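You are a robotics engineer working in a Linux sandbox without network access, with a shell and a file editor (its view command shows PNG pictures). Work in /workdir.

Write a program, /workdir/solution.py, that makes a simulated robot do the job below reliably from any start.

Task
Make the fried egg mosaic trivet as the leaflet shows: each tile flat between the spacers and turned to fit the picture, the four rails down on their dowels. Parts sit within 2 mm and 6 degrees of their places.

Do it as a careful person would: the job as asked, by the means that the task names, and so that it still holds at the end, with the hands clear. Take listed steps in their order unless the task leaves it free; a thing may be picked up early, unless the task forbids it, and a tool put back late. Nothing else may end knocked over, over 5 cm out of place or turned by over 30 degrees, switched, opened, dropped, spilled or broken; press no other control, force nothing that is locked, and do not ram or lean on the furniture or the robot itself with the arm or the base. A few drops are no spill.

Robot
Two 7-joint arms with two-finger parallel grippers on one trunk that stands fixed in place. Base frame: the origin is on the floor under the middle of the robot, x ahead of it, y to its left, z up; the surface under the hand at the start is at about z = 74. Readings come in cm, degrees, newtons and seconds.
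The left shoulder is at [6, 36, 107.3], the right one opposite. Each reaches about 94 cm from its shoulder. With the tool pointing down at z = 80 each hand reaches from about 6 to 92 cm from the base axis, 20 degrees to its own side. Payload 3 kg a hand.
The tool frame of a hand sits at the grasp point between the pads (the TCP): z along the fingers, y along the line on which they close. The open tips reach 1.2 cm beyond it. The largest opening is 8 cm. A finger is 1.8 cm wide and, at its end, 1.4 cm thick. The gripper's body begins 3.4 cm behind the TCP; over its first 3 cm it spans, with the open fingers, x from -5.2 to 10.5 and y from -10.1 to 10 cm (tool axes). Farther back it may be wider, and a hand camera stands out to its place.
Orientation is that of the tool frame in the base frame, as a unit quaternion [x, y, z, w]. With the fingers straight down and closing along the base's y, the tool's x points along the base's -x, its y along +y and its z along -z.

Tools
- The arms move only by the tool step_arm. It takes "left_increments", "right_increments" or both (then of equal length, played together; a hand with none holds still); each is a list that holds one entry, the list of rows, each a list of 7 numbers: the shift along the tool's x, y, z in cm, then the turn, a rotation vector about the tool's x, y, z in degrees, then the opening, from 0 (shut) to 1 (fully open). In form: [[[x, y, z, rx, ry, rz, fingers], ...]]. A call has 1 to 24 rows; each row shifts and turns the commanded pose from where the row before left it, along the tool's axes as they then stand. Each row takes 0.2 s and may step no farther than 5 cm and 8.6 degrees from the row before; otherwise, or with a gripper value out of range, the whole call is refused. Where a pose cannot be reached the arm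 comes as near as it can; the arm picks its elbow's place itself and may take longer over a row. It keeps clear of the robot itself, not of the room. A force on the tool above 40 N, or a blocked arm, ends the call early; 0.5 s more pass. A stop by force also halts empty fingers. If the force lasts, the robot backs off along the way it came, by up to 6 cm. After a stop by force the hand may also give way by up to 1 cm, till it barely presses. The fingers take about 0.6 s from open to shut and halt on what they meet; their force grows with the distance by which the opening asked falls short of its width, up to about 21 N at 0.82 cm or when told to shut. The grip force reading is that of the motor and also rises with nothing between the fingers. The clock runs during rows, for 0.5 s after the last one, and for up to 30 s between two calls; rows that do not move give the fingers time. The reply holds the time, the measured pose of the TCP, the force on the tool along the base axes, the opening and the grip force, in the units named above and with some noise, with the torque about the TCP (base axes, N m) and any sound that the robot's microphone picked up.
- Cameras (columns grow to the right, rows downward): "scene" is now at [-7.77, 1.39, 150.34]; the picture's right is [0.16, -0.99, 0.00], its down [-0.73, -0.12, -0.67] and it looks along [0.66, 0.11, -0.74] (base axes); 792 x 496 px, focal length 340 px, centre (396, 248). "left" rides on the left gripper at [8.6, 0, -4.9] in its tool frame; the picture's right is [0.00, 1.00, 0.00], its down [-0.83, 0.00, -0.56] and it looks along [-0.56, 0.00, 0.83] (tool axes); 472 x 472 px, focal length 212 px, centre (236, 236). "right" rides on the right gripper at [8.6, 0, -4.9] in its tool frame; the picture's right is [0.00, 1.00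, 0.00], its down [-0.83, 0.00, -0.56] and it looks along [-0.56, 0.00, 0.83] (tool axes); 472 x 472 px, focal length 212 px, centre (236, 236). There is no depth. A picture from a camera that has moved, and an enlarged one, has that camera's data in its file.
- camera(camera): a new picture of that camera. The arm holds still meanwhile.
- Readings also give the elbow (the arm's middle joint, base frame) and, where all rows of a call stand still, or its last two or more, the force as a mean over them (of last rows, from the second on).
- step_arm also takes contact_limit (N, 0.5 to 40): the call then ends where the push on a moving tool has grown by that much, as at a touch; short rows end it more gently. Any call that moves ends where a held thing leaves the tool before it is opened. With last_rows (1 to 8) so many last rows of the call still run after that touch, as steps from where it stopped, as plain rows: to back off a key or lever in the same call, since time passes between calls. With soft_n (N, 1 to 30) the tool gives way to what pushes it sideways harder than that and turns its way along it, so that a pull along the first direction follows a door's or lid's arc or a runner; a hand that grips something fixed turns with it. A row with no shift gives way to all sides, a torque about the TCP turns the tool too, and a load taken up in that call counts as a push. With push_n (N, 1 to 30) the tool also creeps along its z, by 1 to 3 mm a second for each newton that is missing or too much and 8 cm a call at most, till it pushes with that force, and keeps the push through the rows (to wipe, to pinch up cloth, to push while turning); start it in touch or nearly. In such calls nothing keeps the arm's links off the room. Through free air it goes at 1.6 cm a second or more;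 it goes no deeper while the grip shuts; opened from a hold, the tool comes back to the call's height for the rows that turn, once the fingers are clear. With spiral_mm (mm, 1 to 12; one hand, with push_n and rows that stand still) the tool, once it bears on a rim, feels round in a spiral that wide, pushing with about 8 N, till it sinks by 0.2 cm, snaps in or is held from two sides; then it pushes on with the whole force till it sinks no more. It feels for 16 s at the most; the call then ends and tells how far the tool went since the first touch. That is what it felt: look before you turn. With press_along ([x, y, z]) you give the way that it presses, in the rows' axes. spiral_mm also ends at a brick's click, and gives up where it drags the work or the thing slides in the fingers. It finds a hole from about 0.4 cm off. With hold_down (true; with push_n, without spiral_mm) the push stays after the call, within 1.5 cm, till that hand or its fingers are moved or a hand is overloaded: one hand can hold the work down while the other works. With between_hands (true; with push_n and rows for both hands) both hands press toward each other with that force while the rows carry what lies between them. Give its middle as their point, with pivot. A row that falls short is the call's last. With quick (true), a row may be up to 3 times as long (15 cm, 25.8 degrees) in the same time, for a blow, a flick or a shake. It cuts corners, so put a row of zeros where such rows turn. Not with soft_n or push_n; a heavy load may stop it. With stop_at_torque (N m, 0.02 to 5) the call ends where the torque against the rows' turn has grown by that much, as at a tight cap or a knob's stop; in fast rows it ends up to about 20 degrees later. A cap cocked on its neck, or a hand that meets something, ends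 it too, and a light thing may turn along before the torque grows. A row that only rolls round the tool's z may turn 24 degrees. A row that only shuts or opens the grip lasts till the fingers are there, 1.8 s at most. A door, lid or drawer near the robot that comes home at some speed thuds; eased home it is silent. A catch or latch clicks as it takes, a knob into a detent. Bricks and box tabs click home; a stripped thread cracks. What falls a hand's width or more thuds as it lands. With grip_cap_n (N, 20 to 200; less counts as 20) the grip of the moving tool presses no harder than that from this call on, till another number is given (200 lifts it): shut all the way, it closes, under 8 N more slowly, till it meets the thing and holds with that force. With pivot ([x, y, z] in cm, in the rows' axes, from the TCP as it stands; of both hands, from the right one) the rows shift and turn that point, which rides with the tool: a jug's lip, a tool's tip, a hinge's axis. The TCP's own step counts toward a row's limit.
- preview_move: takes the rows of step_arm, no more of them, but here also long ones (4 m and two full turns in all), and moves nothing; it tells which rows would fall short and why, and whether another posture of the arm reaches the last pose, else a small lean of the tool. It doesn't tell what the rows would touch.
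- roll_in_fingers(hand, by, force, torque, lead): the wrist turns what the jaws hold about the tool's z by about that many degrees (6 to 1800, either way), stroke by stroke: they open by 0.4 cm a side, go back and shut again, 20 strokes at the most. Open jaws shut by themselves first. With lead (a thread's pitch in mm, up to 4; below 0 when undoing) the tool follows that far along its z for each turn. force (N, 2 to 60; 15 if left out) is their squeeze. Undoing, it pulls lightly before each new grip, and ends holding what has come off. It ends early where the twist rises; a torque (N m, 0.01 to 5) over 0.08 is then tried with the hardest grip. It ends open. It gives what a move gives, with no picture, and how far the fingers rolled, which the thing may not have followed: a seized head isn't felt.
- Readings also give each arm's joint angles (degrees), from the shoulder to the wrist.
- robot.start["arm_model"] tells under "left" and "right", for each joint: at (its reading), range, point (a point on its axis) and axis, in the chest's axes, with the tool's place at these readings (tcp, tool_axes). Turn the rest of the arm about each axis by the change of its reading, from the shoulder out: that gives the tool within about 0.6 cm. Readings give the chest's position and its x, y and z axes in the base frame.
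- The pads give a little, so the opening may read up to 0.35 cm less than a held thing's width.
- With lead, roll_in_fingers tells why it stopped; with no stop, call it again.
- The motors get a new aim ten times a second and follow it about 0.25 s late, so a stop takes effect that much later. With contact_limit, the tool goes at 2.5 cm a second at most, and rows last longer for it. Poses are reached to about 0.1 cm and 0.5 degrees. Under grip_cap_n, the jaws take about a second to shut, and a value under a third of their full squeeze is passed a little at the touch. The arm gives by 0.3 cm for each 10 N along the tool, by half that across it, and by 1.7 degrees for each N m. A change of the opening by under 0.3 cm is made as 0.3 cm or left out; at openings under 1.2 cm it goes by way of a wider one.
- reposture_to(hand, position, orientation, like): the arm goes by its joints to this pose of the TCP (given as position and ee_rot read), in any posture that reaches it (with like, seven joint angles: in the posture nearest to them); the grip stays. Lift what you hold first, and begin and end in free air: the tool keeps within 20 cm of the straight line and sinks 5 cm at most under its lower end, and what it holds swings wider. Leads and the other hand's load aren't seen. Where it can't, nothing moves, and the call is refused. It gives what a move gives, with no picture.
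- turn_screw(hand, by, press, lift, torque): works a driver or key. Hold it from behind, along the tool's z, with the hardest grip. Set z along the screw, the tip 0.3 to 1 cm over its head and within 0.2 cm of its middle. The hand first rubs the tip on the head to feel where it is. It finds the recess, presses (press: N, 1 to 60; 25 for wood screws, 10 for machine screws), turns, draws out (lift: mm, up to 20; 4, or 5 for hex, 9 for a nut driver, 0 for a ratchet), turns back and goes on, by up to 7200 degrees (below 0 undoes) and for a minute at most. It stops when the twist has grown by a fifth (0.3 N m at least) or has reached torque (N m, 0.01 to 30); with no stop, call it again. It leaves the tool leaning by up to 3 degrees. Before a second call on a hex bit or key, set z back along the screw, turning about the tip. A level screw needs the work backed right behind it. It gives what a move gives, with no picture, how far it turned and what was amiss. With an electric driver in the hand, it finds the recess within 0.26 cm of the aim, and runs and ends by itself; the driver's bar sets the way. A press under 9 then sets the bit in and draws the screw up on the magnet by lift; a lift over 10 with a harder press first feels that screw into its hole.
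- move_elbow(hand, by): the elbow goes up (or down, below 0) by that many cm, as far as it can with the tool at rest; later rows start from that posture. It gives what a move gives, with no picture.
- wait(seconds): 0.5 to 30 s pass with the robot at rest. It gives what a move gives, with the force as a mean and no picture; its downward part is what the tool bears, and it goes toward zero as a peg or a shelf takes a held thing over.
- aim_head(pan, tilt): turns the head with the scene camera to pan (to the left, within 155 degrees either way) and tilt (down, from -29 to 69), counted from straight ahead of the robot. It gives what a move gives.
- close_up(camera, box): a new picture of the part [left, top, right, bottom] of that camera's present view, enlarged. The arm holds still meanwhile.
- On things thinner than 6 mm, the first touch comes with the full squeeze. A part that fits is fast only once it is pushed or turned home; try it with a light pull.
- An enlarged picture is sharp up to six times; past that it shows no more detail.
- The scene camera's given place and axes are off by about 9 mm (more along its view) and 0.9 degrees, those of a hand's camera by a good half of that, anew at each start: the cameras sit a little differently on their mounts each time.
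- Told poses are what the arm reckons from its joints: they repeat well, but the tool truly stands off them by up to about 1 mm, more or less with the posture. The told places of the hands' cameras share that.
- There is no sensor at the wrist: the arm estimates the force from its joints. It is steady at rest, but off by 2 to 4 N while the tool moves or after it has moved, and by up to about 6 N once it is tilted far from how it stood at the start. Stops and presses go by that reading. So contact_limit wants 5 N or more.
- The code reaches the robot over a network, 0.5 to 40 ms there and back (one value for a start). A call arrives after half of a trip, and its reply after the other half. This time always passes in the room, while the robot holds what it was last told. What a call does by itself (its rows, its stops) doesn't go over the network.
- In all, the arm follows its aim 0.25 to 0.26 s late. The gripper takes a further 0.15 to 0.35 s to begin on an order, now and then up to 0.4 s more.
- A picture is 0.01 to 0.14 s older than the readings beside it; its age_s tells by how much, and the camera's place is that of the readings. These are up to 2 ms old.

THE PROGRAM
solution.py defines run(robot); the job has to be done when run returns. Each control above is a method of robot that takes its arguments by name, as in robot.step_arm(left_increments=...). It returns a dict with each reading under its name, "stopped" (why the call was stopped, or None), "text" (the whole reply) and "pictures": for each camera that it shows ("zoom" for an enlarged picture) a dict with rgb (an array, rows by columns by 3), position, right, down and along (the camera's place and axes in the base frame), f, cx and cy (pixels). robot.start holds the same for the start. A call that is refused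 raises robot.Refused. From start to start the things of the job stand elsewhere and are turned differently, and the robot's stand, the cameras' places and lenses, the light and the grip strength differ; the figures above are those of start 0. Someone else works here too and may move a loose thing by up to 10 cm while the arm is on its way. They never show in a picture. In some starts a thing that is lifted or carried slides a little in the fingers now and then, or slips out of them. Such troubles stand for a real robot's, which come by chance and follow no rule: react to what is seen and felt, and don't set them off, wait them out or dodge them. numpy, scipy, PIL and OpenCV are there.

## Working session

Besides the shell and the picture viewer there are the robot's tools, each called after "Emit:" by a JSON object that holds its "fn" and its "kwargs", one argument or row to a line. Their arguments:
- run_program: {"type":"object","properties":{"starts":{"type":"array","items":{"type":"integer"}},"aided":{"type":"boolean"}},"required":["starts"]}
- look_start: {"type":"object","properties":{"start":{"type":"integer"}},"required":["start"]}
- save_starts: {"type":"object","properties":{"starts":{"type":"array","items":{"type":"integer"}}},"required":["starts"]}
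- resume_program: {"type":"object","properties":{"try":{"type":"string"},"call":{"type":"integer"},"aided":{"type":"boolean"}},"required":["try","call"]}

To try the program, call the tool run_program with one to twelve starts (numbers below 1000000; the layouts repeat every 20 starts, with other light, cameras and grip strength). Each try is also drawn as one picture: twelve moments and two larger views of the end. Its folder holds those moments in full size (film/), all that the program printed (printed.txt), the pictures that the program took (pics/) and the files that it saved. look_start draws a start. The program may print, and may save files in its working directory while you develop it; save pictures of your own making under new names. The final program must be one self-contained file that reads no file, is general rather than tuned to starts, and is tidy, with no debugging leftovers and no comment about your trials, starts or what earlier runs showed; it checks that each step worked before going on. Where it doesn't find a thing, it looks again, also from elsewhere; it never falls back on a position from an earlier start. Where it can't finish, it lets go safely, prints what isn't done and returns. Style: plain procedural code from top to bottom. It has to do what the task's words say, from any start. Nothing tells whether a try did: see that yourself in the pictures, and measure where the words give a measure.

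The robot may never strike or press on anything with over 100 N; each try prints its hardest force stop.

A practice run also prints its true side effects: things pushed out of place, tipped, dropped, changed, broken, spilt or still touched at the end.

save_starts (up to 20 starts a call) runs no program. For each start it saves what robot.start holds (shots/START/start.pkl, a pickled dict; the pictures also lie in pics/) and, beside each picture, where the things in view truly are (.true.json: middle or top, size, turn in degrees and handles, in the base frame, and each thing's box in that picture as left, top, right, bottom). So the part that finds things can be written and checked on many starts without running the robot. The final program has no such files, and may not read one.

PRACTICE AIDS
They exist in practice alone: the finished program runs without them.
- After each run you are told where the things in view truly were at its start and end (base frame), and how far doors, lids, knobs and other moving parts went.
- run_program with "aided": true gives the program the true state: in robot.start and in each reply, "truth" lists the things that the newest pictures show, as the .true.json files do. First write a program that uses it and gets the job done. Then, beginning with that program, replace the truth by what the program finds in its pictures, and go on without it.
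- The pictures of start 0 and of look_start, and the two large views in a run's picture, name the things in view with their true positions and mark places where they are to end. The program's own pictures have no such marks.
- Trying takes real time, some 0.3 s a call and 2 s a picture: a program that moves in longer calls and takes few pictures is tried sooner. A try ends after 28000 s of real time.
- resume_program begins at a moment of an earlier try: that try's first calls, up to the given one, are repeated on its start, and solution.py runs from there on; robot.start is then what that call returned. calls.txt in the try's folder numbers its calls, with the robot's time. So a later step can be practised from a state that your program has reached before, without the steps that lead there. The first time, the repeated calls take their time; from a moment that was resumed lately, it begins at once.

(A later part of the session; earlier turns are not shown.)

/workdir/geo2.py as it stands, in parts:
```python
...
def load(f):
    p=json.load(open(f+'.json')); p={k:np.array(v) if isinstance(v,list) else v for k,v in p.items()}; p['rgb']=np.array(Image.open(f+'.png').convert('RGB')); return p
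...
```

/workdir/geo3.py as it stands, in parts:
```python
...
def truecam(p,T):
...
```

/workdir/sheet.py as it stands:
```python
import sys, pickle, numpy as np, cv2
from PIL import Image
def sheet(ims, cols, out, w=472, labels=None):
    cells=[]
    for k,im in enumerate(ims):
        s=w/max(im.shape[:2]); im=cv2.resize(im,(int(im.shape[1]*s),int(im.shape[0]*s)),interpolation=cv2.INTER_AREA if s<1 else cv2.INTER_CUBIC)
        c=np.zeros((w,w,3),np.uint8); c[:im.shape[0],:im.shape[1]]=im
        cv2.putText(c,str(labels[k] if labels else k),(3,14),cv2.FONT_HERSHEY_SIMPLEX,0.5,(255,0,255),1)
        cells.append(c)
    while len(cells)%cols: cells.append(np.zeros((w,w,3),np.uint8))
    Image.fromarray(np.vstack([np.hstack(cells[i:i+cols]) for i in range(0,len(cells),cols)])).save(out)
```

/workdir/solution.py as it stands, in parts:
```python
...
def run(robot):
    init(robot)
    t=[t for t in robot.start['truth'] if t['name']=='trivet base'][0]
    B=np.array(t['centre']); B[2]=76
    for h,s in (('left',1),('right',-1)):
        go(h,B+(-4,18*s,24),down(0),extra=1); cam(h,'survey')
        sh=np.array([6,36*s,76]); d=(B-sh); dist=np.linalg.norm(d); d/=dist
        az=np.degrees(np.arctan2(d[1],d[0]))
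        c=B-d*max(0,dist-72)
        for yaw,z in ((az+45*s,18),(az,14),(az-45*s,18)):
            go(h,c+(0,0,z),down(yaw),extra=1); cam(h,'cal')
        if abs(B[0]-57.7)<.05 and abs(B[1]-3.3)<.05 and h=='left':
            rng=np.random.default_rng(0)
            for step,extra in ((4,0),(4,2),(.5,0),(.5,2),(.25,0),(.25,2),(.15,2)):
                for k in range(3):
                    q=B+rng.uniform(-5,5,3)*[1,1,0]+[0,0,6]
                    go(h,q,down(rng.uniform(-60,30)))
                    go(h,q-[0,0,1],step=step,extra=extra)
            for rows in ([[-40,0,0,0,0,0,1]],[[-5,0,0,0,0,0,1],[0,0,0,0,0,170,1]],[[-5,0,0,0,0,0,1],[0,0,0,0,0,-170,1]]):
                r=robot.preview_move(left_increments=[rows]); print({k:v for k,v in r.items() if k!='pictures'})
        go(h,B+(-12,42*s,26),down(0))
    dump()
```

```bash
cd /workdir; d=$(ls -d runs/* | tail -1); grep -o "{'stopped.*'truth'" $d/printed.txt | cut -c1-700; sed -i "s/    print(h,'step',step.*//; s/if abs(B\[0\]-57.7)<.05/if False and abs(B[0]-57.7)<.05/" solution.py; python3 - <<'E'
import pickle, numpy as np
from scipy.spatial.transform import Rotation as Rot
for h in ('left','right'):
    A=[]
    for s in range(20):
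        d=pickle.load(open(f'/workdir/shots/{s}/start.pkl','rb')); p=d['pictures'][h]
        Rt=Rot.from_quat(d[h+'_ee_rot']).as_matrix(); Rc=np.stack([p['right'],p['down'],p['along']],1)
        A.append(np.r_[Rt.T@(p['position']-d[h+'_position']),Rot.from_matrix(Rt.T@Rc).as_euler('xyz',degrees=True)])
    print(h,np.mean(A,0).round(3),np.std(A,0).round(3))
E
```

```text
{'stopped': None, 'text': 'left hand would fall short: row 1 (row 1: the arm is stretched; short by 18.7 cm and 0.0 degrees; no clear posture reaches the last pose from here)', 'left hand would fall short': 'row 1 (row 1: the arm is stretched; short by 18.7 cm and 0.0 degrees; no clear posture reaches the last pose from here)', 'truth'
{'stopped': None, 'text': 'every row is in reach', 'every row is in reach': '', 'truth'
{'stopped': None, 'text': 'left hand would fall short: row 2 (row 2: joint 7 at its end (1 is at the shoulder); short by 0.0 cm and 53.0 degrees; another posture of the arm reaches the last pose)', 'left hand would fall short': 'row 2 (row 2: joint 7 at its end (1 is at the shoulder); short by 0.0 cm and 53.0 degrees; another posture of the arm reaches the last pose)', 'truth'
left [ 8.5930e+00  9.0000e-03 -4.9530e+00 -3.4223e+01  6.0000e-03  8.9976e+01] [0.055 0.051 0.021 0.059 0.061 0.061]
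right [ 8.6190e+00  9.0000e-03 -4.8510e+00 -3.4220e+01  7.0000e-03  8.9975e+01] [0.073 0.087 0.026 0.066 0.051 0.07 ]
```

Emit:
{"fn": "run_program", "kwargs": {
  "starts": [0,4,5,6,9,10,13,14],
  "aided": true
}}

```text
start 0: the program ran to its end; ended at 21 s after 18 calls; force stops 0; side effects: none; picture: runs/006_start0/film.png
truly, at the start (base frame, cm): trivet base middle [69.3, 2.7, 75.9], turned -91.0 degrees; yolk tile middle [56.9, 26.9, 75.2], turned 82.0 degrees; edge tile middle [71.4, 19.3, 75.2], turned -89.0 degrees; edge tile middle [63.1, -12.7, 75.2], turned -95.0 degrees; corner tile middle [72.3, -14.1, 75.2], turned 156.0 degrees; frame rail middle [54.3, 2.9, 75.4], turned -91.0 degrees; yolk tile middle [63.6, 25.8, 75.2], turned -92.0 degrees; edge tile middle [78.0, -20.4, 75.2], turned -90.0 degrees; edge tile middle [71.1, 25.7, 75.2], turned 1.0 degrees; corner tile middle [70.5, -20.3, 75.2], turned 4.0 degrees; frame rail middle [82.5, 2.6, 75.4], turned -91.0 degrees; yolk tile middle [63.5, 20.2, 75.2], turned -76.0 degrees; edge tile middle [55.3, -18.5, 75.2], turned 39.0 degrees; edge tile middle [55.6, -12.6, 75.2], turned -7.0 degrees; corner tile middle [63.0, -20.2, 75.2], turned -2.0 degrees; frame rail middle [69.0, 36.1, 75.4], turned 133.0 degrees
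truly, at the end (base frame, cm): trivet base middle [69.3, 2.7, 75.9], turned -91.0 degrees; yolk tile middle [56.9, 26.9, 75.2], turned 82.0 degrees; edge tile middle [71.4, 19.3, 75.2], turned -89.0 degrees; edge tile middle [63.1, -12.7, 75.2], turned -95.0 degrees; corner tile middle [72.3, -14.1, 75.2], turned 156.0 degrees; frame rail middle [54.3, 2.9, 75.4], turned -91.0 degrees; yolk tile middle [63.6, 25.8, 75.2], turned -92.0 degrees; edge tile middle [78.0, -20.4, 75.2], turned -90.0 degrees; edge tile middle [71.1, 25.7, 75.2], turned 1.0 degrees; corner tile middle [70.5, -20.3, 75.2], turned 4.0 degrees; frame rail middle [82.5, 2.6, 75.4], turned -91.0 degrees; yolk tile middle [63.5, 20.2, 75.2], turned -76.0 degrees; edge tile middle [55.3, -18.5, 75.2], turned 39.0 degrees; edge tile middle [55.6, -12.6, 75.2], turned -7.0 degrees; corner tile middle [63.0, -20.2, 75.2], turned -2.0 degrees; frame rail middle [69.0, 36.1, 75.4], turned 133.0 degrees

start 4: the program crashed; ended at 0 s after 1 calls; force stops 0; side effects: none; picture: runs/006_start4/film.png
truly, at the start (base frame, cm): trivet base middle [72.4, 13.0, 75.9], turned -93.0 degrees; yolk tile middle [60.0, 36.6, 75.2], turned -93.0 degrees; edge tile middle [74.6, 28.4, 75.2], turned 174.0 degrees; edge tile middle [65.6, -2.2, 75.2], turned -97.0 degrees; corner tile middle [73.1, -2.6, 75.2], turned 1.0 degrees; frame rail middle [57.4, 13.7, 75.4], turned -93.0 degrees; yolk tile middle [67.5, 36.3, 75.2], turned -94.0 degrees; edge tile middle [80.3, -10.4, 75.2], turned -92.0 degrees; edge tile middle [75.0, 35.9, 75.2], turned -2.0 degrees; corner tile middle [72.8, -10.0, 75.2], turned 2.0 degrees; frame rail middle [85.6, 12.4, 75.4], turned -93.0 degrees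; yolk tile middle [67.1, 28.8, 75.2], turned 83.0 degrees; edge tile middle [57.8, -9.3, 75.2], turned 175.0 degrees; edge tile middle [59.2, -1.1, 75.2], turned 25.0 degrees; corner tile middle [65.3, -9.7, 75.2], turned -4.0 degrees; frame rail middle [71.9, 44.6, 75.4], turned -3.0 degrees
truly, at the end (base frame, cm): trivet base middle [72.4, 13.0, 75.9], turned -93.0 degrees; yolk tile middle [60.0, 36.6, 75.2], turned -93.0 degrees; edge tile middle [74.6, 28.4, 75.2], turned 174.0 degrees; edge tile middle [65.6, -2.2, 75.2], turned -97.0 degrees; corner tile middle [73.1, -2.6, 75.2], turned 1.0 degrees; frame rail middle [57.4, 13.7, 75.4], turned -93.0 degrees; yolk tile middle [67.5, 36.3, 75.2], turned -94.0 degrees; edge tile middle [80.3, -10.4, 75.2], turned -92.0 degrees; edge tile middle [75.0, 35.9, 75.2], turned -2.0 degrees; corner tile middle [72.8, -10.0, 75.2], turned 2.0 degrees; frame rail middle [85.6, 12.4, 75.4], turned -93.0 degrees; yolk tile middle [67.1, 28.8, 75.2], turned 83.0 degrees; edge tile middle [57.8, -9.3, 75.2], turned 175.0 degrees; edge tile middle [59.2, -1.1, 75.2], turned 25.0 degrees; corner tile middle [65.3, -9.7, 75.2], turned -4.0 degrees; frame rail middle [71.9, 44.6, 75.4], turned -3.0 degrees
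Traceback (most recent call last):
  File "solution.py", line 76, in run
    go(h,B+(-4,18*s,24),down(0),extra=1); cam(h,'survey')
    ~~^^^^^^^^^^^^^^^^^^^^^^^^^^^^^^^^^^
  File "solution.py", line 66, in go
    S.r = S.robot.step_arm(**{h+'_increments':[rows[k:k+24]]}, **kw)
          ~~~~~~~~~~~~~~~~^^^^^^^^^^^^^^^^^^^^^^^^^^^^^^^^^^^^^^^^^^
Refused: 1.00125 is not a number from 0 to 1

start 5: the program ran to its end; ended at 21 s after 18 calls; force stops 0; side effects: none; picture: runs/006_start5/film.png
truly, at the start (base frame, cm): trivet base middle [51.8, 13.8, 75.9], turned -92.0 degrees; yolk tile middle [38.4, 35.7, 75.2], turned 4.0 degrees; edge tile middle [53.9, 29.2, 75.2], turned 175.0 degrees; edge tile middle [45.2, -1.5, 75.2], turned -96.0 degrees; corner tile middle [52.7, -1.7, 75.2], turned 2.0 degrees; frame rail middle [36.8, 14.4, 75.4], turned -92.0 degrees; yolk tile middle [46.7, 37.0, 75.2], turned -93.0 degrees; edge tile middle [59.9, -9.5, 75.2], turned -91.0 degrees; edge tile middle [55.4, 34.8, 75.2], turned -76.0 degrees; corner tile middle [52.4, -9.2, 75.2], turned 3.0 degrees; frame rail middle [65.0, 13.3, 75.4], turned -92.0 degrees; yolk tile middle [46.4, 28.3, 75.2], turned -172.0 degrees; edge tile middle [37.4, -8.7, 75.2], turned 175.0 degrees; edge tile middle [37.7, -1.2, 75.2], turned -8.0 degrees; corner tile middle [44.9, -8.9, 75.2], turned -3.0 degrees; frame rail middle [51.0, 45.4, 75.4], turned -2.0 degrees
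truly, at the end (base frame, cm): trivet base middle [51.8, 13.8, 75.9], turned -92.0 degrees; yolk tile middle [38.4, 35.7, 75.2], turned 4.0 degrees; edge tile middle [53.9, 29.2, 75.2], turned 175.0 degrees; edge tile middle [45.2, -1.5, 75.2], turned -96.0 degrees; corner tile middle [52.7, -1.7, 75.2], turned 2.0 degrees; frame rail middle [36.8, 14.4, 75.4], turned -92.0 degrees; yolk tile middle [46.7, 37.0, 75.2], turned -93.0 degrees; edge tile middle [59.9, -9.5, 75.2], turned -91.0 degrees; edge tile middle [55.4, 34.8, 75.2], turned -76.0 degrees; corner tile middle [52.4, -9.2, 75.2], turned 3.0 degrees; frame rail middle [65.0, 13.3, 75.4], turned -92.0 degrees; yolk tile middle [46.4, 28.3, 75.2], turned -172.0 degrees; edge tile middle [37.4, -8.7, 75.2], turned 175.0 degrees; edge tile middle [37.7, -1.2, 75.2], turned -8.0 degrees; corner tile middle [44.9, -8.9, 75.2], turned -3.0 degrees; frame rail middle [51.0, 45.4, 75.4], turned -2.0 degrees

start 6: the program ran to its end; ended at 20 s after 18 calls; force stops 0; side effects: none; picture: runs/006_start6/film.png
truly, at the start (base frame, cm): trivet base middle [57.9, 10.5, 75.9], turned -89.0 degrees; yolk tile middle [44.2, 33.4, 75.2], turned -90.0 degrees; edge tile middle [59.3, 26.1, 75.2], turned 178.0 degrees; edge tile middle [53.1, -3.2, 75.2], turned -70.0 degrees; corner tile middle [59.6, -4.9, 75.2], turned 4.0 degrees; frame rail middle [42.9, 10.4, 75.4], turned -89.0 degrees; yolk tile middle [51.7, 33.5, 75.2], turned -90.0 degrees; edge tile middle [67.2, -12.4, 75.2], turned -88.0 degrees; edge tile middle [60.7, 35.5, 75.2], turned 35.0 degrees; corner tile middle [59.7, -12.4, 75.2], turned 6.0 degrees; frame rail middle [71.1, 10.7, 75.4], turned -89.0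 degrees; yolk tile middle [51.8, 26.0, 75.2], turned 86.0 degrees; edge tile middle [45.9, -12.6, 75.2], turned 73.0 degrees; edge tile middle [44.6, -5.1, 75.2], turned -5.0 degrees; corner tile middle [52.2, -12.5, 75.2], turned -1.0 degrees; frame rail middle [55.6, 42.0, 75.4], turned 1.0 degrees
truly, at the end (base frame, cm): trivet base middle [57.9, 10.5, 75.9], turned -89.0 degrees; yolk tile middle [44.2, 33.4, 75.2], turned -90.0 degrees; edge tile middle [59.3, 26.1, 75.2], turned 178.0 degrees; edge tile middle [53.1, -3.2, 75.2], turned -70.0 degrees; corner tile middle [59.6, -4.9, 75.2], turned 4.0 degrees; frame rail middle [42.9, 10.4, 75.4], turned -89.0 degrees; yolk tile middle [51.7, 33.5, 75.2], turned -90.0 degrees; edge tile middle [67.2, -12.4, 75.2], turned -88.0 degrees; edge tile middle [60.7, 35.5, 75.2], turned 35.0 degrees; corner tile middle [59.7, -12.4, 75.2], turned 6.0 degrees; frame rail middle [71.1, 10.7, 75.4], turned -89.0 degrees; yolk tile middle [51.8, 26.0, 75.2], turned 86.0 degrees; edge tile middle [45.9, -12.6, 75.2], turned 73.0 degrees; edge tile middle [44.6, -5.1, 75.2], turned -5.0 degrees; corner tile middle [52.2, -12.5, 75.2], turned -1.0 degrees; frame rail middle [55.6, 42.0, 75.4], turned 1.0 degrees

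start 9: the program ran to its end; ended at 20 s after 18 calls; force stops 0; side effects: none; picture: runs/006_start9/film.png
truly, at the start (base frame, cm): trivet base middle [67.3, 4.6, 75.9], turned -92.0 degrees; yolk tile middle [54.9, 30.0, 75.2], turned 125.0 degrees; edge tile middle [69.3, 20.1, 75.2], turned 176.0 degrees; edge tile middle [61.7, -10.0, 75.2], turned 173.0 degrees; corner tile middle [68.4, -10.9, 75.2], turned 2.0 degrees; frame rail middle [52.3, 5.0, 75.4], turned -92.0 degrees; yolk tile middle [62.0, 27.8, 75.2], turned -92.0 degrees; edge tile middle [75.7, -17.2, 75.2], turned 114.0 degrees; edge tile middle [69.5, 27.6, 75.2], turned 0.0 degrees; corner tile middle [68.2, -18.4, 75.2], turned 3.0 degrees; frame rail middle [80.5, 4.3, 75.4], turned -92.0 degrees; yolk tile middle [61.8, 20.3, 75.2], turned 84.0 degrees; edge tile middle [52.6, -16.5, 75.2], turned -124.0 degrees; edge tile middle [54.0, -8.8, 75.2], turned -79.0 degrees; corner tile middle [60.7, -18.2, 75.2], turned -3.0 degrees; frame rail middle [66.2, 36.2, 75.4], turned -2.0 degrees
truly, at the end (base frame, cm): trivet base middle [67.3, 4.6, 75.9], turned -92.0 degrees; yolk tile middle [54.9, 30.0, 75.2], turned 125.0 degrees; edge tile middle [69.3, 20.1, 75.2], turned 176.0 degrees; edge tile middle [61.7, -10.0, 75.2], turned 173.0 degrees; corner tile middle [68.4, -10.9, 75.2], turned 2.0 degrees; frame rail middle [52.3, 5.0, 75.4], turned -92.0 degrees; yolk tile middle [62.0, 27.8, 75.2], turned -92.0 degrees; edge tile middle [75.7, -17.2, 75.2], turned 114.0 degrees; edge tile middle [69.5, 27.6, 75.2], turned 0.0 degrees; corner tile middle [68.2, -18.4, 75.2], turned 3.0 degrees; frame rail middle [80.5, 4.3, 75.4], turned -92.0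 degrees; yolk tile middle [61.8, 20.3, 75.2], turned 84.0 degrees; edge tile middle [52.6, -16.5, 75.2], turned -124.0 degrees; edge tile middle [54.0, -8.8, 75.2], turned -79.0 degrees; corner tile middle [60.7, -18.2, 75.2], turned -3.0 degrees; frame rail middle [66.2, 36.2, 75.4], turned -2.0 degrees

start 10: the program ran to its end; ended at 20 s after 18 calls; force stops 0; side effects: none; picture: runs/006_start10/film.png
truly, at the start (base frame, cm): trivet base middle [56.8, 3.1, 75.9], turned -90.0 degrees; yolk tile middle [43.4, 26.2, 75.2], turned -91.0 degrees; edge tile middle [58.4, 18.6, 75.2], turned 177.0 degrees; edge tile middle [50.7, -12.3, 75.2], turned -94.0 degrees; corner tile middle [58.2, -12.4, 75.2], turned 3.0 degrees; frame rail middle [41.8, 3.2, 75.4], turned -90.0 degrees; yolk tile middle [50.9, 26.2, 75.2], turned -91.0 degrees; edge tile middle [65.6, -19.9, 75.2], turned -89.0 degrees; edge tile middle [56.6, 27.6, 75.2], turned 8.0 degrees; corner tile middle [58.1, -19.9, 75.2], turned 5.0 degrees; frame rail middle [70.0, 3.0, 75.4], turned -90.0 degrees; yolk tile middle [52.8, 17.3, 75.2], turned 113.0 degrees; edge tile middle [43.1, -19.8, 75.2], turned 177.0 degrees; edge tile middle [44.7, -11.0, 75.2], turned 72.0 degrees; corner tile middle [50.4, -18.4, 75.2], turned 110.0 degrees; frame rail middle [55.0, 34.6, 75.4], turned 0.0 degrees
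truly, at the end (base frame, cm): trivet base middle [56.8, 3.1, 75.9], turned -90.0 degrees; yolk tile middle [43.4, 26.2, 75.2], turned -91.0 degrees; edge tile middle [58.4, 18.6, 75.2], turned 177.0 degrees; edge tile middle [50.7, -12.3, 75.2], turned -94.0 degrees; corner tile middle [58.2, -12.4, 75.2], turned 3.0 degrees; frame rail middle [41.8, 3.2, 75.4], turned -90.0 degrees; yolk tile middle [50.9, 26.2, 75.2], turned -91.0 degrees; edge tile middle [65.6, -19.9, 75.2], turned -89.0 degrees; edge tile middle [56.6, 27.6, 75.2], turned 8.0 degrees; corner tile middle [58.1, -19.9, 75.2], turned 5.0 degrees; frame rail middle [70.0, 3.0, 75.4], turned -90.0 degrees; yolk tile middle [52.8, 17.3, 75.2], turned 113.0 degrees; edge tile middle [43.1, -19.8, 75.2], turned 177.0 degrees; edge tile middle [44.7, -11.0, 75.2], turned 72.0 degrees; corner tile middle [50.4, -18.4, 75.2], turned 110.0 degrees; frame rail middle [55.0, 34.6, 75.4], turned 0.0 degrees

start 13: the program ran to its end; ended at 20 s after 18 calls; force stops 0; side effects: none; picture: runs/006_start13/film.png
truly, at the start (base frame, cm): trivet base middle [68.8, -0.5, 75.9], turned -87.0 degrees; yolk tile middle [54.2, 21.8, 75.2], turned -88.0 degrees; edge tile middle [69.6, 15.0, 75.2], turned 180.0 degrees; edge tile middle [62.3, -16.1, 75.2], turned -160.0 degrees; corner tile middle [71.0, -15.9, 75.2], turned 6.0 degrees; frame rail middle [53.8, -1.2, 75.4], turned -87.0 degrees; yolk tile middle [61.7, 22.2, 75.2], turned -88.0 degrees; edge tile middle [78.8, -23.1, 75.2], turned -86.0 degrees; edge tile middle [69.2, 22.5, 75.2], turned 4.0 degrees; corner tile middle [71.3, -23.4, 75.2], turned 8.0 degrees; frame rail middle [82.0, 0.1, 75.4], turned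 -87.0 degrees; yolk tile middle [62.8, 16.2, 75.2], turned -27.0 degrees; edge tile middle [58.3, -25.1, 75.2], turned -148.0 degrees; edge tile middle [56.0, -16.6, 75.2], turned -3.0 degrees; corner tile middle [63.8, -23.8, 75.2], turned 1.0 degrees; frame rail middle [65.3, 30.8, 75.4], turned 3.0 degrees
truly, at the end (base frame, cm): trivet base middle [68.8, -0.5, 75.9], turned -87.0 degrees; yolk tile middle [54.2, 21.8, 75.2], turned -88.0 degrees; edge tile middle [69.6, 15.0, 75.2], turned 180.0 degrees; edge tile middle [62.3, -16.1, 75.2], turned -160.0 degrees; corner tile middle [71.0, -15.9, 75.2], turned 6.0 degrees; frame rail middle [53.8, -1.2, 75.4], turned -87.0 degrees; yolk tile middle [61.7, 22.2, 75.2], turned -88.0 degrees; edge tile middle [78.8, -23.1, 75.2], turned -86.0 degrees; edge tile middle [69.2, 22.5, 75.2], turned 4.0 degrees; corner tile middle [71.3, -23.4, 75.2], turned 8.0 degrees; frame rail middle [82.0, 0.1, 75.4], turned -87.0 degrees; yolk tile middle [62.8, 16.2, 75.2], turned -27.0 degrees; edge tile middle [58.3, -25.1, 75.2], turned -148.0 degrees; edge tile middle [56.0, -16.6, 75.2], turned -3.0 degrees; corner tile middle [63.8, -23.8, 75.2], turned 1.0 degrees; frame rail middle [65.3, 30.8, 75.4], turned 3.0 degrees

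start 14: the program ran to its end; ended at 21 s after 18 calls; force stops 0; side effects: none; picture: runs/006_start14/film.png
truly, at the start (base frame, cm): trivet base middle [66.8, 4.7, 75.9], turned -90.0 degrees; yolk tile middle [53.4, 27.8, 75.2], turned -91.0 degrees; edge tile middle [68.3, 20.2, 75.2], turned 177.0 degrees; edge tile middle [60.7, -10.7, 75.2], turned -94.0 degrees; corner tile middle [68.2, -10.8, 75.2], turned 3.0 degrees; frame rail middle [51.8, 4.8, 75.4], turned -90.0 degrees; yolk tile middle [59.3, 26.0, 75.2], turned 81.0 degrees; edge tile middle [75.6, -18.3, 75.2], turned -89.0 degrees; edge tile middle [68.4, 27.7, 75.2], turned 1.0 degrees; corner tile middle [66.7, -17.6, 75.2], turned 84.0 degrees; frame rail middle [80.0, 4.7, 75.4], turned -90.0 degrees; yolk tile middle [60.8, 20.3, 75.2], turned 85.0 degrees; edge tile middle [53.1, -18.2, 75.2], turned 177.0 degrees; edge tile middle [53.2, -10.7, 75.2], turned -6.0 degrees; corner tile middle [60.6, -18.2, 75.2], turned -2.0 degrees; frame rail middle [64.9, 36.3, 75.4], turned 0.0 degrees
truly, at the end (base frame, cm): trivet base middle [66.8, 4.7, 75.9], turned -90.0 degrees; yolk tile middle [53.4, 27.8, 75.2], turned -91.0 degrees; edge tile middle [68.3, 20.2, 75.2], turned 177.0 degrees; edge tile middle [60.7, -10.7, 75.2], turned -94.0 degrees; corner tile middle [68.2, -10.8, 75.2], turned 3.0 degrees; frame rail middle [51.8, 4.8, 75.4], turned -90.0 degrees; yolk tile middle [59.3, 26.0, 75.2], turned 81.0 degrees; edge tile middle [75.6, -18.3, 75.2], turned -89.0 degrees; edge tile middle [68.4, 27.7, 75.2], turned 1.0 degrees; corner tile middle [66.7, -17.6, 75.2], turned 84.0 degrees; frame rail middle [80.0, 4.7, 75.4], turned -90.0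 degrees; yolk tile middle [60.8, 20.3, 75.2], turned 85.0 degrees; edge tile middle [53.1, -18.2, 75.2], turned 177.0 degrees; edge tile middle [53.2, -10.7, 75.2], turned -6.0 degrees; corner tile middle [60.6, -18.2, 75.2], turned -2.0 degrees; frame rail middle [64.9, 36.3, 75.4], turned 0.0 degrees
```

```bash
cd /workdir; python3 -c "
from sheet import *
import glob
ims=[];lab=[]
for s in (0,5,6,9,10,13,14):
    P=pickle.load(open(f'runs/006_start{s}/pics.pkl','rb'))
    for i in (0,4):
        ims.append(P[i]['rgb']); lab.append(f'{s}-{i}')
ims+= [P[1]['rgb'],P[7]['rgb']]; lab+=['c','c']
sheet(ims,4,'tmp/a.png',w=400,labels=lab)
"
```

```text
(no output)
```

View /workdir/tmp/a.png

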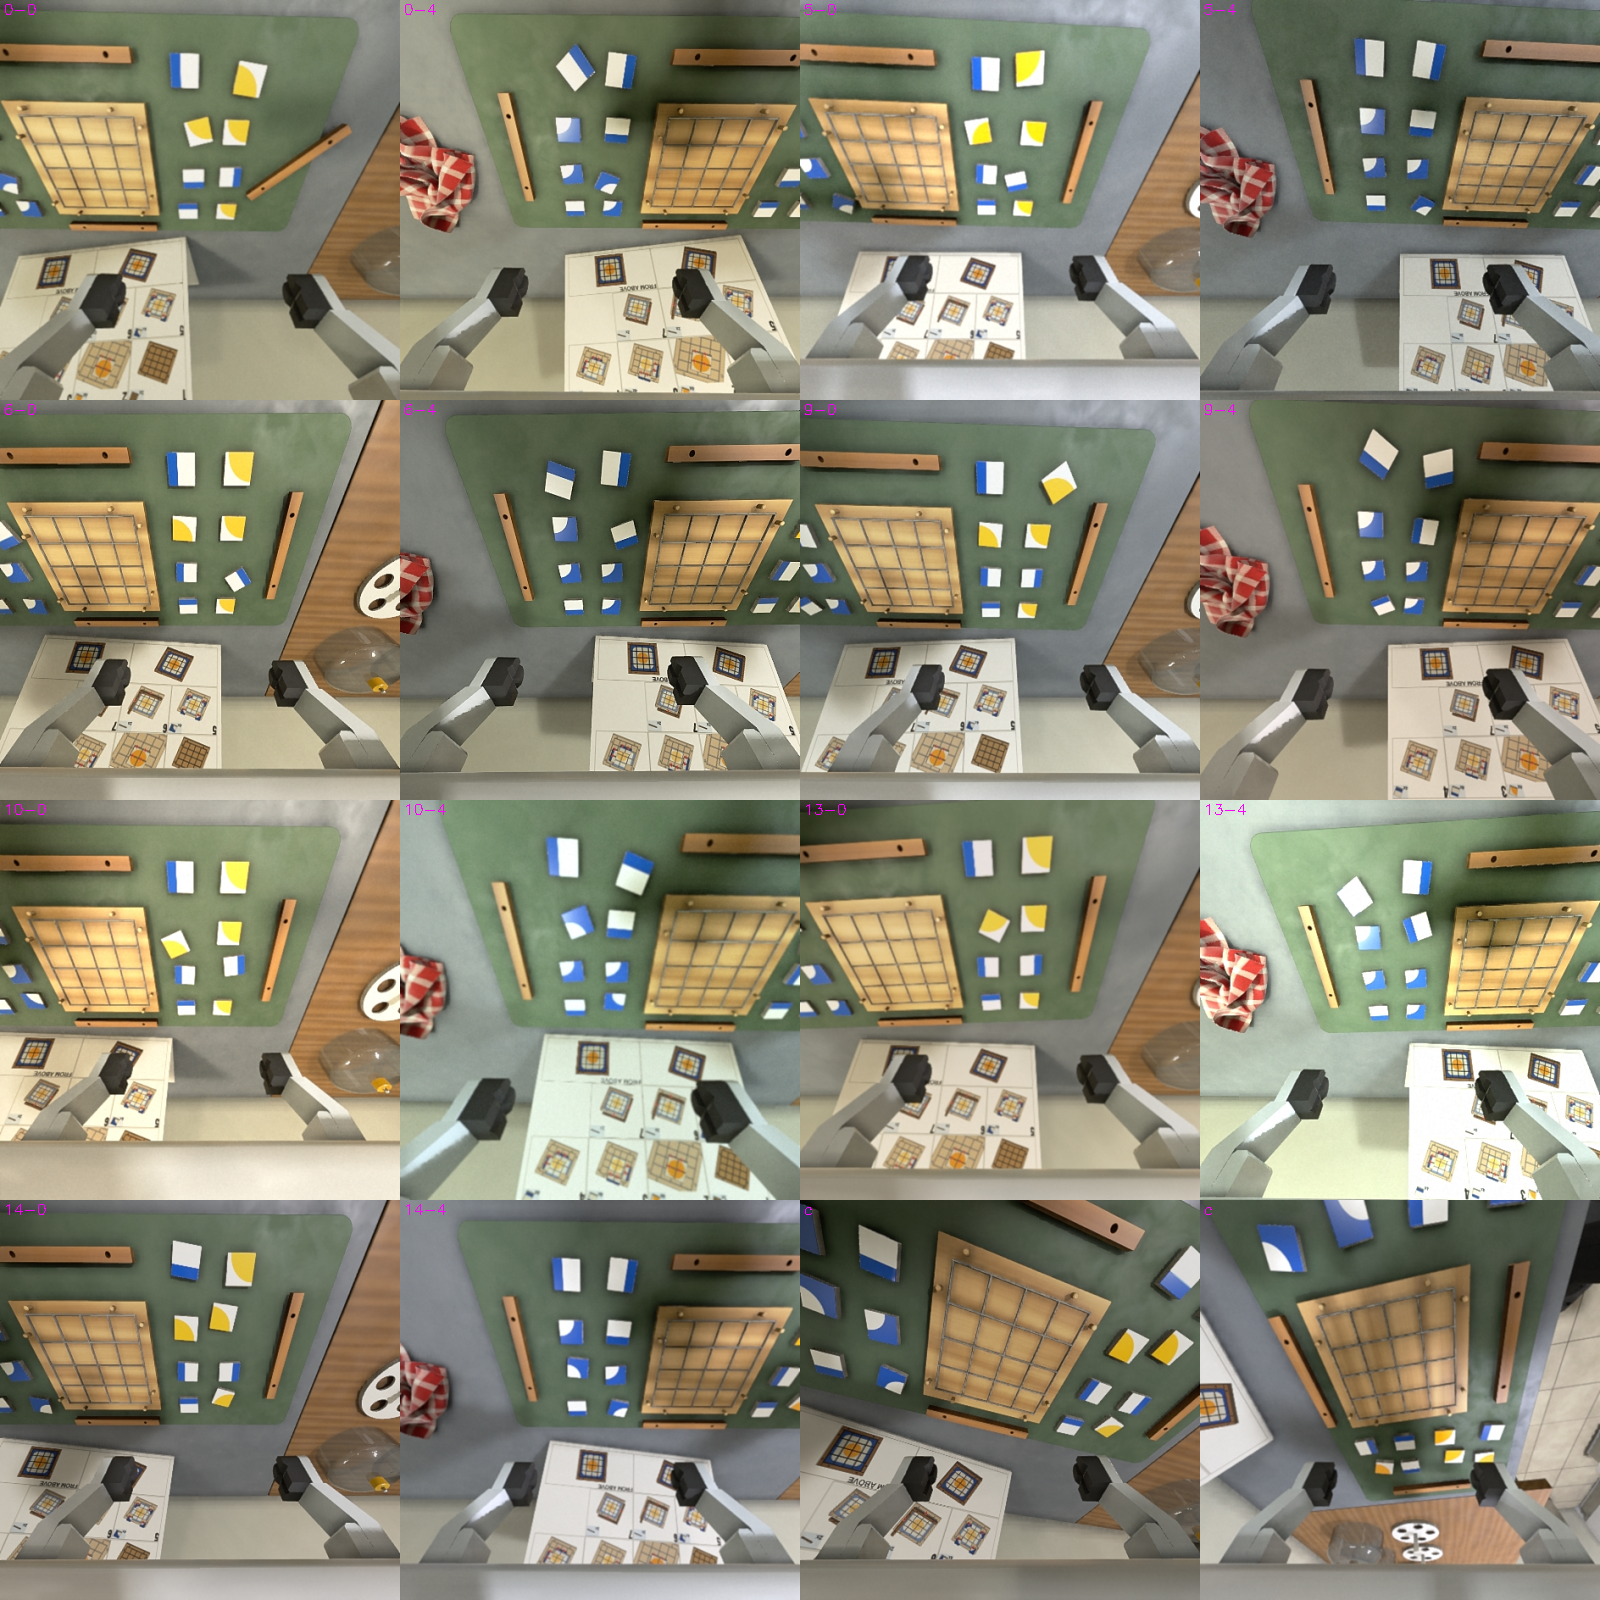

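```bash
cd /workdir; cat > col.py <<'E'
import pickle, numpy as np, cv2, json
from geo3 import truecam
from scipy.spatial.transform import Rotation as Rot
def samp(p,X):
    d=np.array(X,float)-p['position']; w=d@p['along']; u=p['cx']+p['f']*(d@p['right'])/w; v=p['cy']+p['f']*(d@p['down'])/w
    H,W=p['rgb'].shape[:2]; ok=(u>1)&(u<W-1)&(v>1)&(v<(H-1 if W>500 else 285))
    return p['rgb'][v[ok].astype(int),u[ok].astype(int)].astype(float)
rows=[];ims=[]
for s in range(20):
    d=pickle.load(open(f'shots/{s}/start.pkl','rb'))
    for c in ('scene','left','right'):
        T=json.load(open(f'shots/{s}/pics/000_{c}.true.json'))['things']
        p,q,e=truecam(d['pictures'][c],T)
        TT=json.load(open(f'shots/{s}/pics/000_scene.true.json'))['things']
        b=np.array(TT[0]['centre']); 
        mat=np.median(samp(p,[[b[0]+x,b[1]+y,74.8] for x in np.arange(-18,12,1.) for y in (-28,-27,-19.3,-12,12,19.3,27,28)]),0)
        pl=samp(p,[[b[0]+x,b[1]+y,76] for x in (-6,-2,2,6) for y in (-6,-2,2,6)])
        ra=np.vstack([samp(p,np.array(t['centre'])+[0,0,.7]+np.outer(np.arange(-4,5),[np.cos(np.radians(t['yaw'])),np.sin(np.radians(t['yaw'])),0])) for t in T if 'rail' in t['name']])
        ch=lambda x:np.log((x[...,[0,2]]+4)/(x[...,[1]]+4))
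        m=ch(mat)
        print(s,c,mat,m.round(2),'plate',(np.median(ch(pl),0)-m).round(2) if len(pl) else None,'rail',(np.median(ch(ra),0)-m).round(2))
        for t in T:
            if 'tile' in t['name']:
                R=Rot.from_euler('z',t['yaw'],degrees=True).as_matrix()
                g=np.array([[x,y,0.5] for x in (-1.2,0,1.2) for y in (-1.2,0,1.2)])
                v=samp(p,g@R.T+t['centre'])
                if len(v)==9 and c!='scene': rows.append((t['name'],np.c_[ch(v)-m,np.log(v[:,1]/mat[1])]))
for n in ('yolk tile','edge tile','corner tile'):
    A=np.array([r for k,r in rows if k==n]); print(n,len(A))
    for i,g in enumerate([[x,y] for x in (-1.2,0,1.2) for y in (-1.2,0,1.2)]): print(g,np.percentile(A[:,i],[5,50,95],axis=0).T.round(2).tolist())
E
python3 col.py > tmp/col.txt; head -60 tmp/col.txt | awk 'NR%3!=0 || NR<20' | cut -c1-110 | head -34; tail -30 tmp/col.txt
```

```text
0 scene [101.  114.   81.5] [-0.12 -0.32] plate [ 0.34 -0.21] rail [ 0.42 -0.16]
0 left [ 98.  110.   78.5] [-0.11 -0.32] plate [ 0.31 -0.21] rail [ 0.43 -0.19]
0 scene [101.  114.   81.5] [-0.12 -0.32] plate [ 0.34 -0.21] rail [ 0.42 -0.16]
0 left [ 98.  110.   78.5] [-0.11 -0.32] plate [ 0.31 -0.21] rail [ 0.43 -0.19]Traceback (most recent call last):
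  File "/workdir/col.py", line 13, in <module>
    p,q,e=truecam(d['pictures'][c],T)
          ~~~~~~~^^^^^^^^^^^^^^^^^^^^
  File "/workdir/geo3.py", line 26, in truecam
    s=least_squares(res,np.zeros(6),loss='soft_l1',f_scale=0.5)
    return func(*args, **kwargs)
    vector_fun = VectorFunction(
        fun_wrapped,
    ...<6 lines>...
        workers=workers
    )
    self._update_fun()
    ~~~~~~~~~~~~~~~~^^
    self.f = self.fun_wrapped(xp_copy(self.x))
             ~~~~~~~~~~~~~~~~^^^^^^^^^^^^^^^^^
    return np.atleast_1d(self.fun(x))
                         ~~~~~~~~^^^
    return self.f(x, *self.args, **self.kwargs)
           ~~~~~~^^^^^^^^^^^^^^^^^^^^^^^^^^^^^^
  File "/workdir/geo3.py", line 19, in res
    b=np.array(t['box'],float)
               ~^^^^^^^
KeyError: 'box'
```

```bash
cd /workdir; sed -i "s/\['things'\]$/['things']/; s/p,q,e=truecam(d\['pictures'\]\[c\],T)/T=[t for t in T if 'box' in t]; p,q,e=truecam(d['pictures'][c],T)/" col.py; python3 col.py > tmp/col.txt 2>&1; head -60 tmp/col.txt | awk 'NR%3!=1 || NR<12' | cut -c1-110 | head -34; tail -30 tmp/col.txt
```

```text
0 scene [101.  114.   81.5] [-0.12 -0.32] plate [ 0.34 -0.21] rail [ 0.42 -0.16]
0 left [ 98.  110.   78.5] [-0.11 -0.32] plate [ 0.31 -0.21] rail [ 0.43 -0.19]
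0 right [ 98.5 110.   78. ] [-0.11 -0.33] plate [ 0.33 -0.23] rail [ 0.43 -0.25]
1 scene [75.  90.  68.5] [-0.17 -0.26] plate [ 0.4  -0.24] rail [ 0.47 -0.23]
1 left [106. 124.  97.] [-0.15 -0.24] plate [ 0.37 -0.21] rail [ 0.45 -0.24]
1 right [ 73. 109.  99.] [-0.38 -0.09] plate [ 0.38 -0.23] rail [ 0.45 -0.15]
2 scene [ 90. 106.  82.] [-0.16 -0.25] plate [ 0.36 -0.21] rail [ 0.46 -0.23]
2 left [107. 123.  96.] [-0.13 -0.24] plate [ 0.3  -0.17] rail [ 0.44 -0.24]
2 right [61. 68. 49.] [-0.1  -0.31] plate [ 0.37 -0.18] rail [ 0.46 -0.26]
3 scene [77.  87.  63.5] [-0.12 -0.3 ] plate [ 0.37 -0.2 ] rail [ 0.46 -0.22]
3 left [107. 121.  91.] [-0.12 -0.27] plate [ 0.32 -0.18] rail [ 0.45 -0.23]
3 right [78. 92. 65.] [-0.16 -0.33] plate [ 0.35 -0.17] rail [ 0.48 -0.25]
4 left [102. 116.  86.] [-0.12 -0.29] plate [ 0.35 -0.2 ] rail [ 0.45 -0.24]
4 right [107.  117.   87.5] [-0.09 -0.28] plate [ 0.34 -0.23] rail [ 0.4  -0.15]
5 left [126. 146. 121.] [-0.14 -0.18] plate [ 0.36 -0.2 ] rail [ 0.44 -0.22]
5 right [70. 82. 67.] [-0.15 -0.19] plate [ 0.35 -0.15] rail [ 0.45 -0.28]
6 left [117. 130.  95.] [-0.1 -0.3] plate [ 0.33 -0.2 ] rail [ 0.44 -0.26]
6 right [82.5 93.5 69. ] [-0.12 -0.29] plate [ 0.35 -0.19] rail [ 0.43 -0.15]
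7 left [101.  112.5  84. ] [-0.1  -0.28] plate [ 0.37 -0.23] rail [ 0.47 -0.28]
7 right [86.  91.  65.5] [-0.05 -0.31] plate [ 0.37 -0.24] rail [ 0.46 -0.28]
8 left [ 93. 113.  97.] [-0.19 -0.15] plate [ 0.34 -0.2 ] rail [ 0.44 -0.25]
8 right [56. 65. 47.] [-0.14 -0.3 ] plate [ 0.39 -0.16] rail [ 0.47 -0.21]
9 left [ 93.  110.   87.5] [-0.16 -0.22] plate [ 0.37 -0.22] rail [ 0.47 -0.24]
9 right [73.5 81.  59. ] [-0.09 -0.3 ] plate [ 0.37 -0.19] rail [ 0.45 -0.23]
10 left [121. 131.  95.] [-0.08 -0.31] plate [ 0.29 -0.18] rail [ 0.44 -0.26]
10 right [ 91. 112.  83.] [-0.2  -0.29] plate [ 0.34 -0.19] rail [ 0.48 -0.28]
11 left [ 96. 112.  88.] [-0.15 -0.23] plate [ 0.35 -0.21] rail [ 0.45 -0.28]
11 right [85.5 98.  73. ] [-0.13 -0.28] plate [ 0.32 -0.19] rail [ 0.4  -0.03]
12 left [ 94.5 116.   96. ] [-0.2  -0.18] plate [ 0.37 -0.21] rail [ 0.47 -0.24]
12 right [81. 98. 83.] [-0.18 -0.16] plate [ 0.36 -0.23] rail [ 0.47 -0.3 ]
13 left [103.  115.   85.5] [-0.11 -0.28] plate [ 0.28 -0.16] rail [ 0.44 -0.23]
13 right [133. 157. 118.] [-0.16 -0.28] plate [ 0.2  -0.22] rail [ 0.44 -0.15]
14 left [78. 89. 70.] [-0.13 -0.23] plate [ 0.38 -0.24] rail [ 0.48 -0.27]
14 right [61. 71. 55.] [-0.14 -0.24] plate [ 0.39 -0.19] rail [ 0.47 -0.2 ]
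yolk tile 58
[-1.2, -1.2] [[0.13, 0.26, 0.35], [-1.81, -0.97, -0.7], [0.57, 0.63, 0.71]]
[-1.2, 0] [[0.13, 0.25, 0.35], [-2.22, -0.98, -0.74], [0.56, 0.63, 0.7]]
[-1.2, 1.2] [[0.11, 0.22, 0.29], [-0.76, -0.35, -0.07], [0.55, 0.65, 0.76]]
[0, -1.2] [[0.12, 0.26, 0.35], [-2.01, -0.96, -0.72], [0.56, 0.63, 0.7]]
[0, 0] [[0.12, 0.26, 0.36], [-2.19, -0.95, -0.71], [0.56, 0.63, 0.7]]
[0, 1.2] [[0.1, 0.13, 0.2], [0.16, 0.22, 0.29], [0.64, 0.75, 0.84]]
[1.2, -1.2] [[0.11, 0.22, 0.3], [-0.82, -0.4, -0.15], [0.55, 0.64, 0.73]]
[1.2, 0] [[0.1, 0.13, 0.2], [0.15, 0.22, 0.28], [0.64, 0.75, 0.84]]
[1.2, 1.2] [[0.1, 0.13, 0.2], [0.16, 0.24, 0.3], [0.64, 0.75, 0.84]]
edge tile 143
[-1.2, -1.2] [[0.09, 0.14, 0.18], [0.1, 0.19, 0.29], [0.46, 0.77, 0.97]]
[-1.2, 0] [[0.09, 0.14, 0.18], [0.09, 0.19, 0.29], [0.47, 0.76, 1.0]]
[-1.2, 1.2] [[-0.82, -0.48, -0.16], [0.68, 0.86, 0.94], [-0.54, -0.13, 0.03]]
[0, -1.2] [[0.09, 0.14, 0.18], [0.09, 0.19, 0.28], [0.48, 0.76, 0.99]]
[0, 0] [[0.09, 0.14, 0.18], [0.09, 0.2, 0.29], [0.49, 0.76, 0.99]]
[0, 1.2] [[-0.85, -0.49, -0.15], [0.65, 0.87, 0.93], [-0.52, -0.14, 0.06]]
[1.2, -1.2] [[0.09, 0.14, 0.19], [0.1, 0.19, 0.28], [0.49, 0.76, 0.99]]
[1.2, 0] [[0.09, 0.14, 0.18], [0.1, 0.2, 0.29], [0.49, 0.76, 1.0]]
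[1.2, 1.2] [[-0.83, -0.49, -0.14], [0.67, 0.86, 0.94], [-0.53, -0.14, 0.05]]
corner tile 86
[-1.2, -1.2] [[0.09, 0.15, 0.18], [0.09, 0.16, 0.25], [0.42, 0.77, 0.95]]
[-1.2, 0] [[0.09, 0.15, 0.18], [0.1, 0.17, 0.27], [0.45, 0.76, 0.99]]
[-1.2, 1.2] [[-0.83, -0.46, -0.2], [0.68, 0.84, 0.93], [-0.51, -0.16, 0.01]]
[0, -1.2] [[0.09, 0.14, 0.17], [0.09, 0.17, 0.27], [0.44, 0.77, 0.98]]
[0, 0] [[-0.71, -0.31, -0.02], [0.51, 0.75, 0.89], [-0.64, -0.2, 0.16]]
[0, 1.2] [[-0.87, -0.46, -0.22], [0.71, 0.83, 0.95], [-0.52, -0.15, 0.01]]
[1.2, -1.2] [[-0.82, -0.41, -0.18], [0.65, 0.82, 0.92], [-0.5, -0.14, 0.01]]
[1.2, 0] [[-0.8, -0.43, -0.22], [0.71, 0.82, 0.93], [-0.52, -0.15, 0.01]]
[1.2, 1.2] [[-0.8, -0.45, -0.23], [0.71, 0.83, 0.92], [-0.52, -0.15, -0.0]]
```

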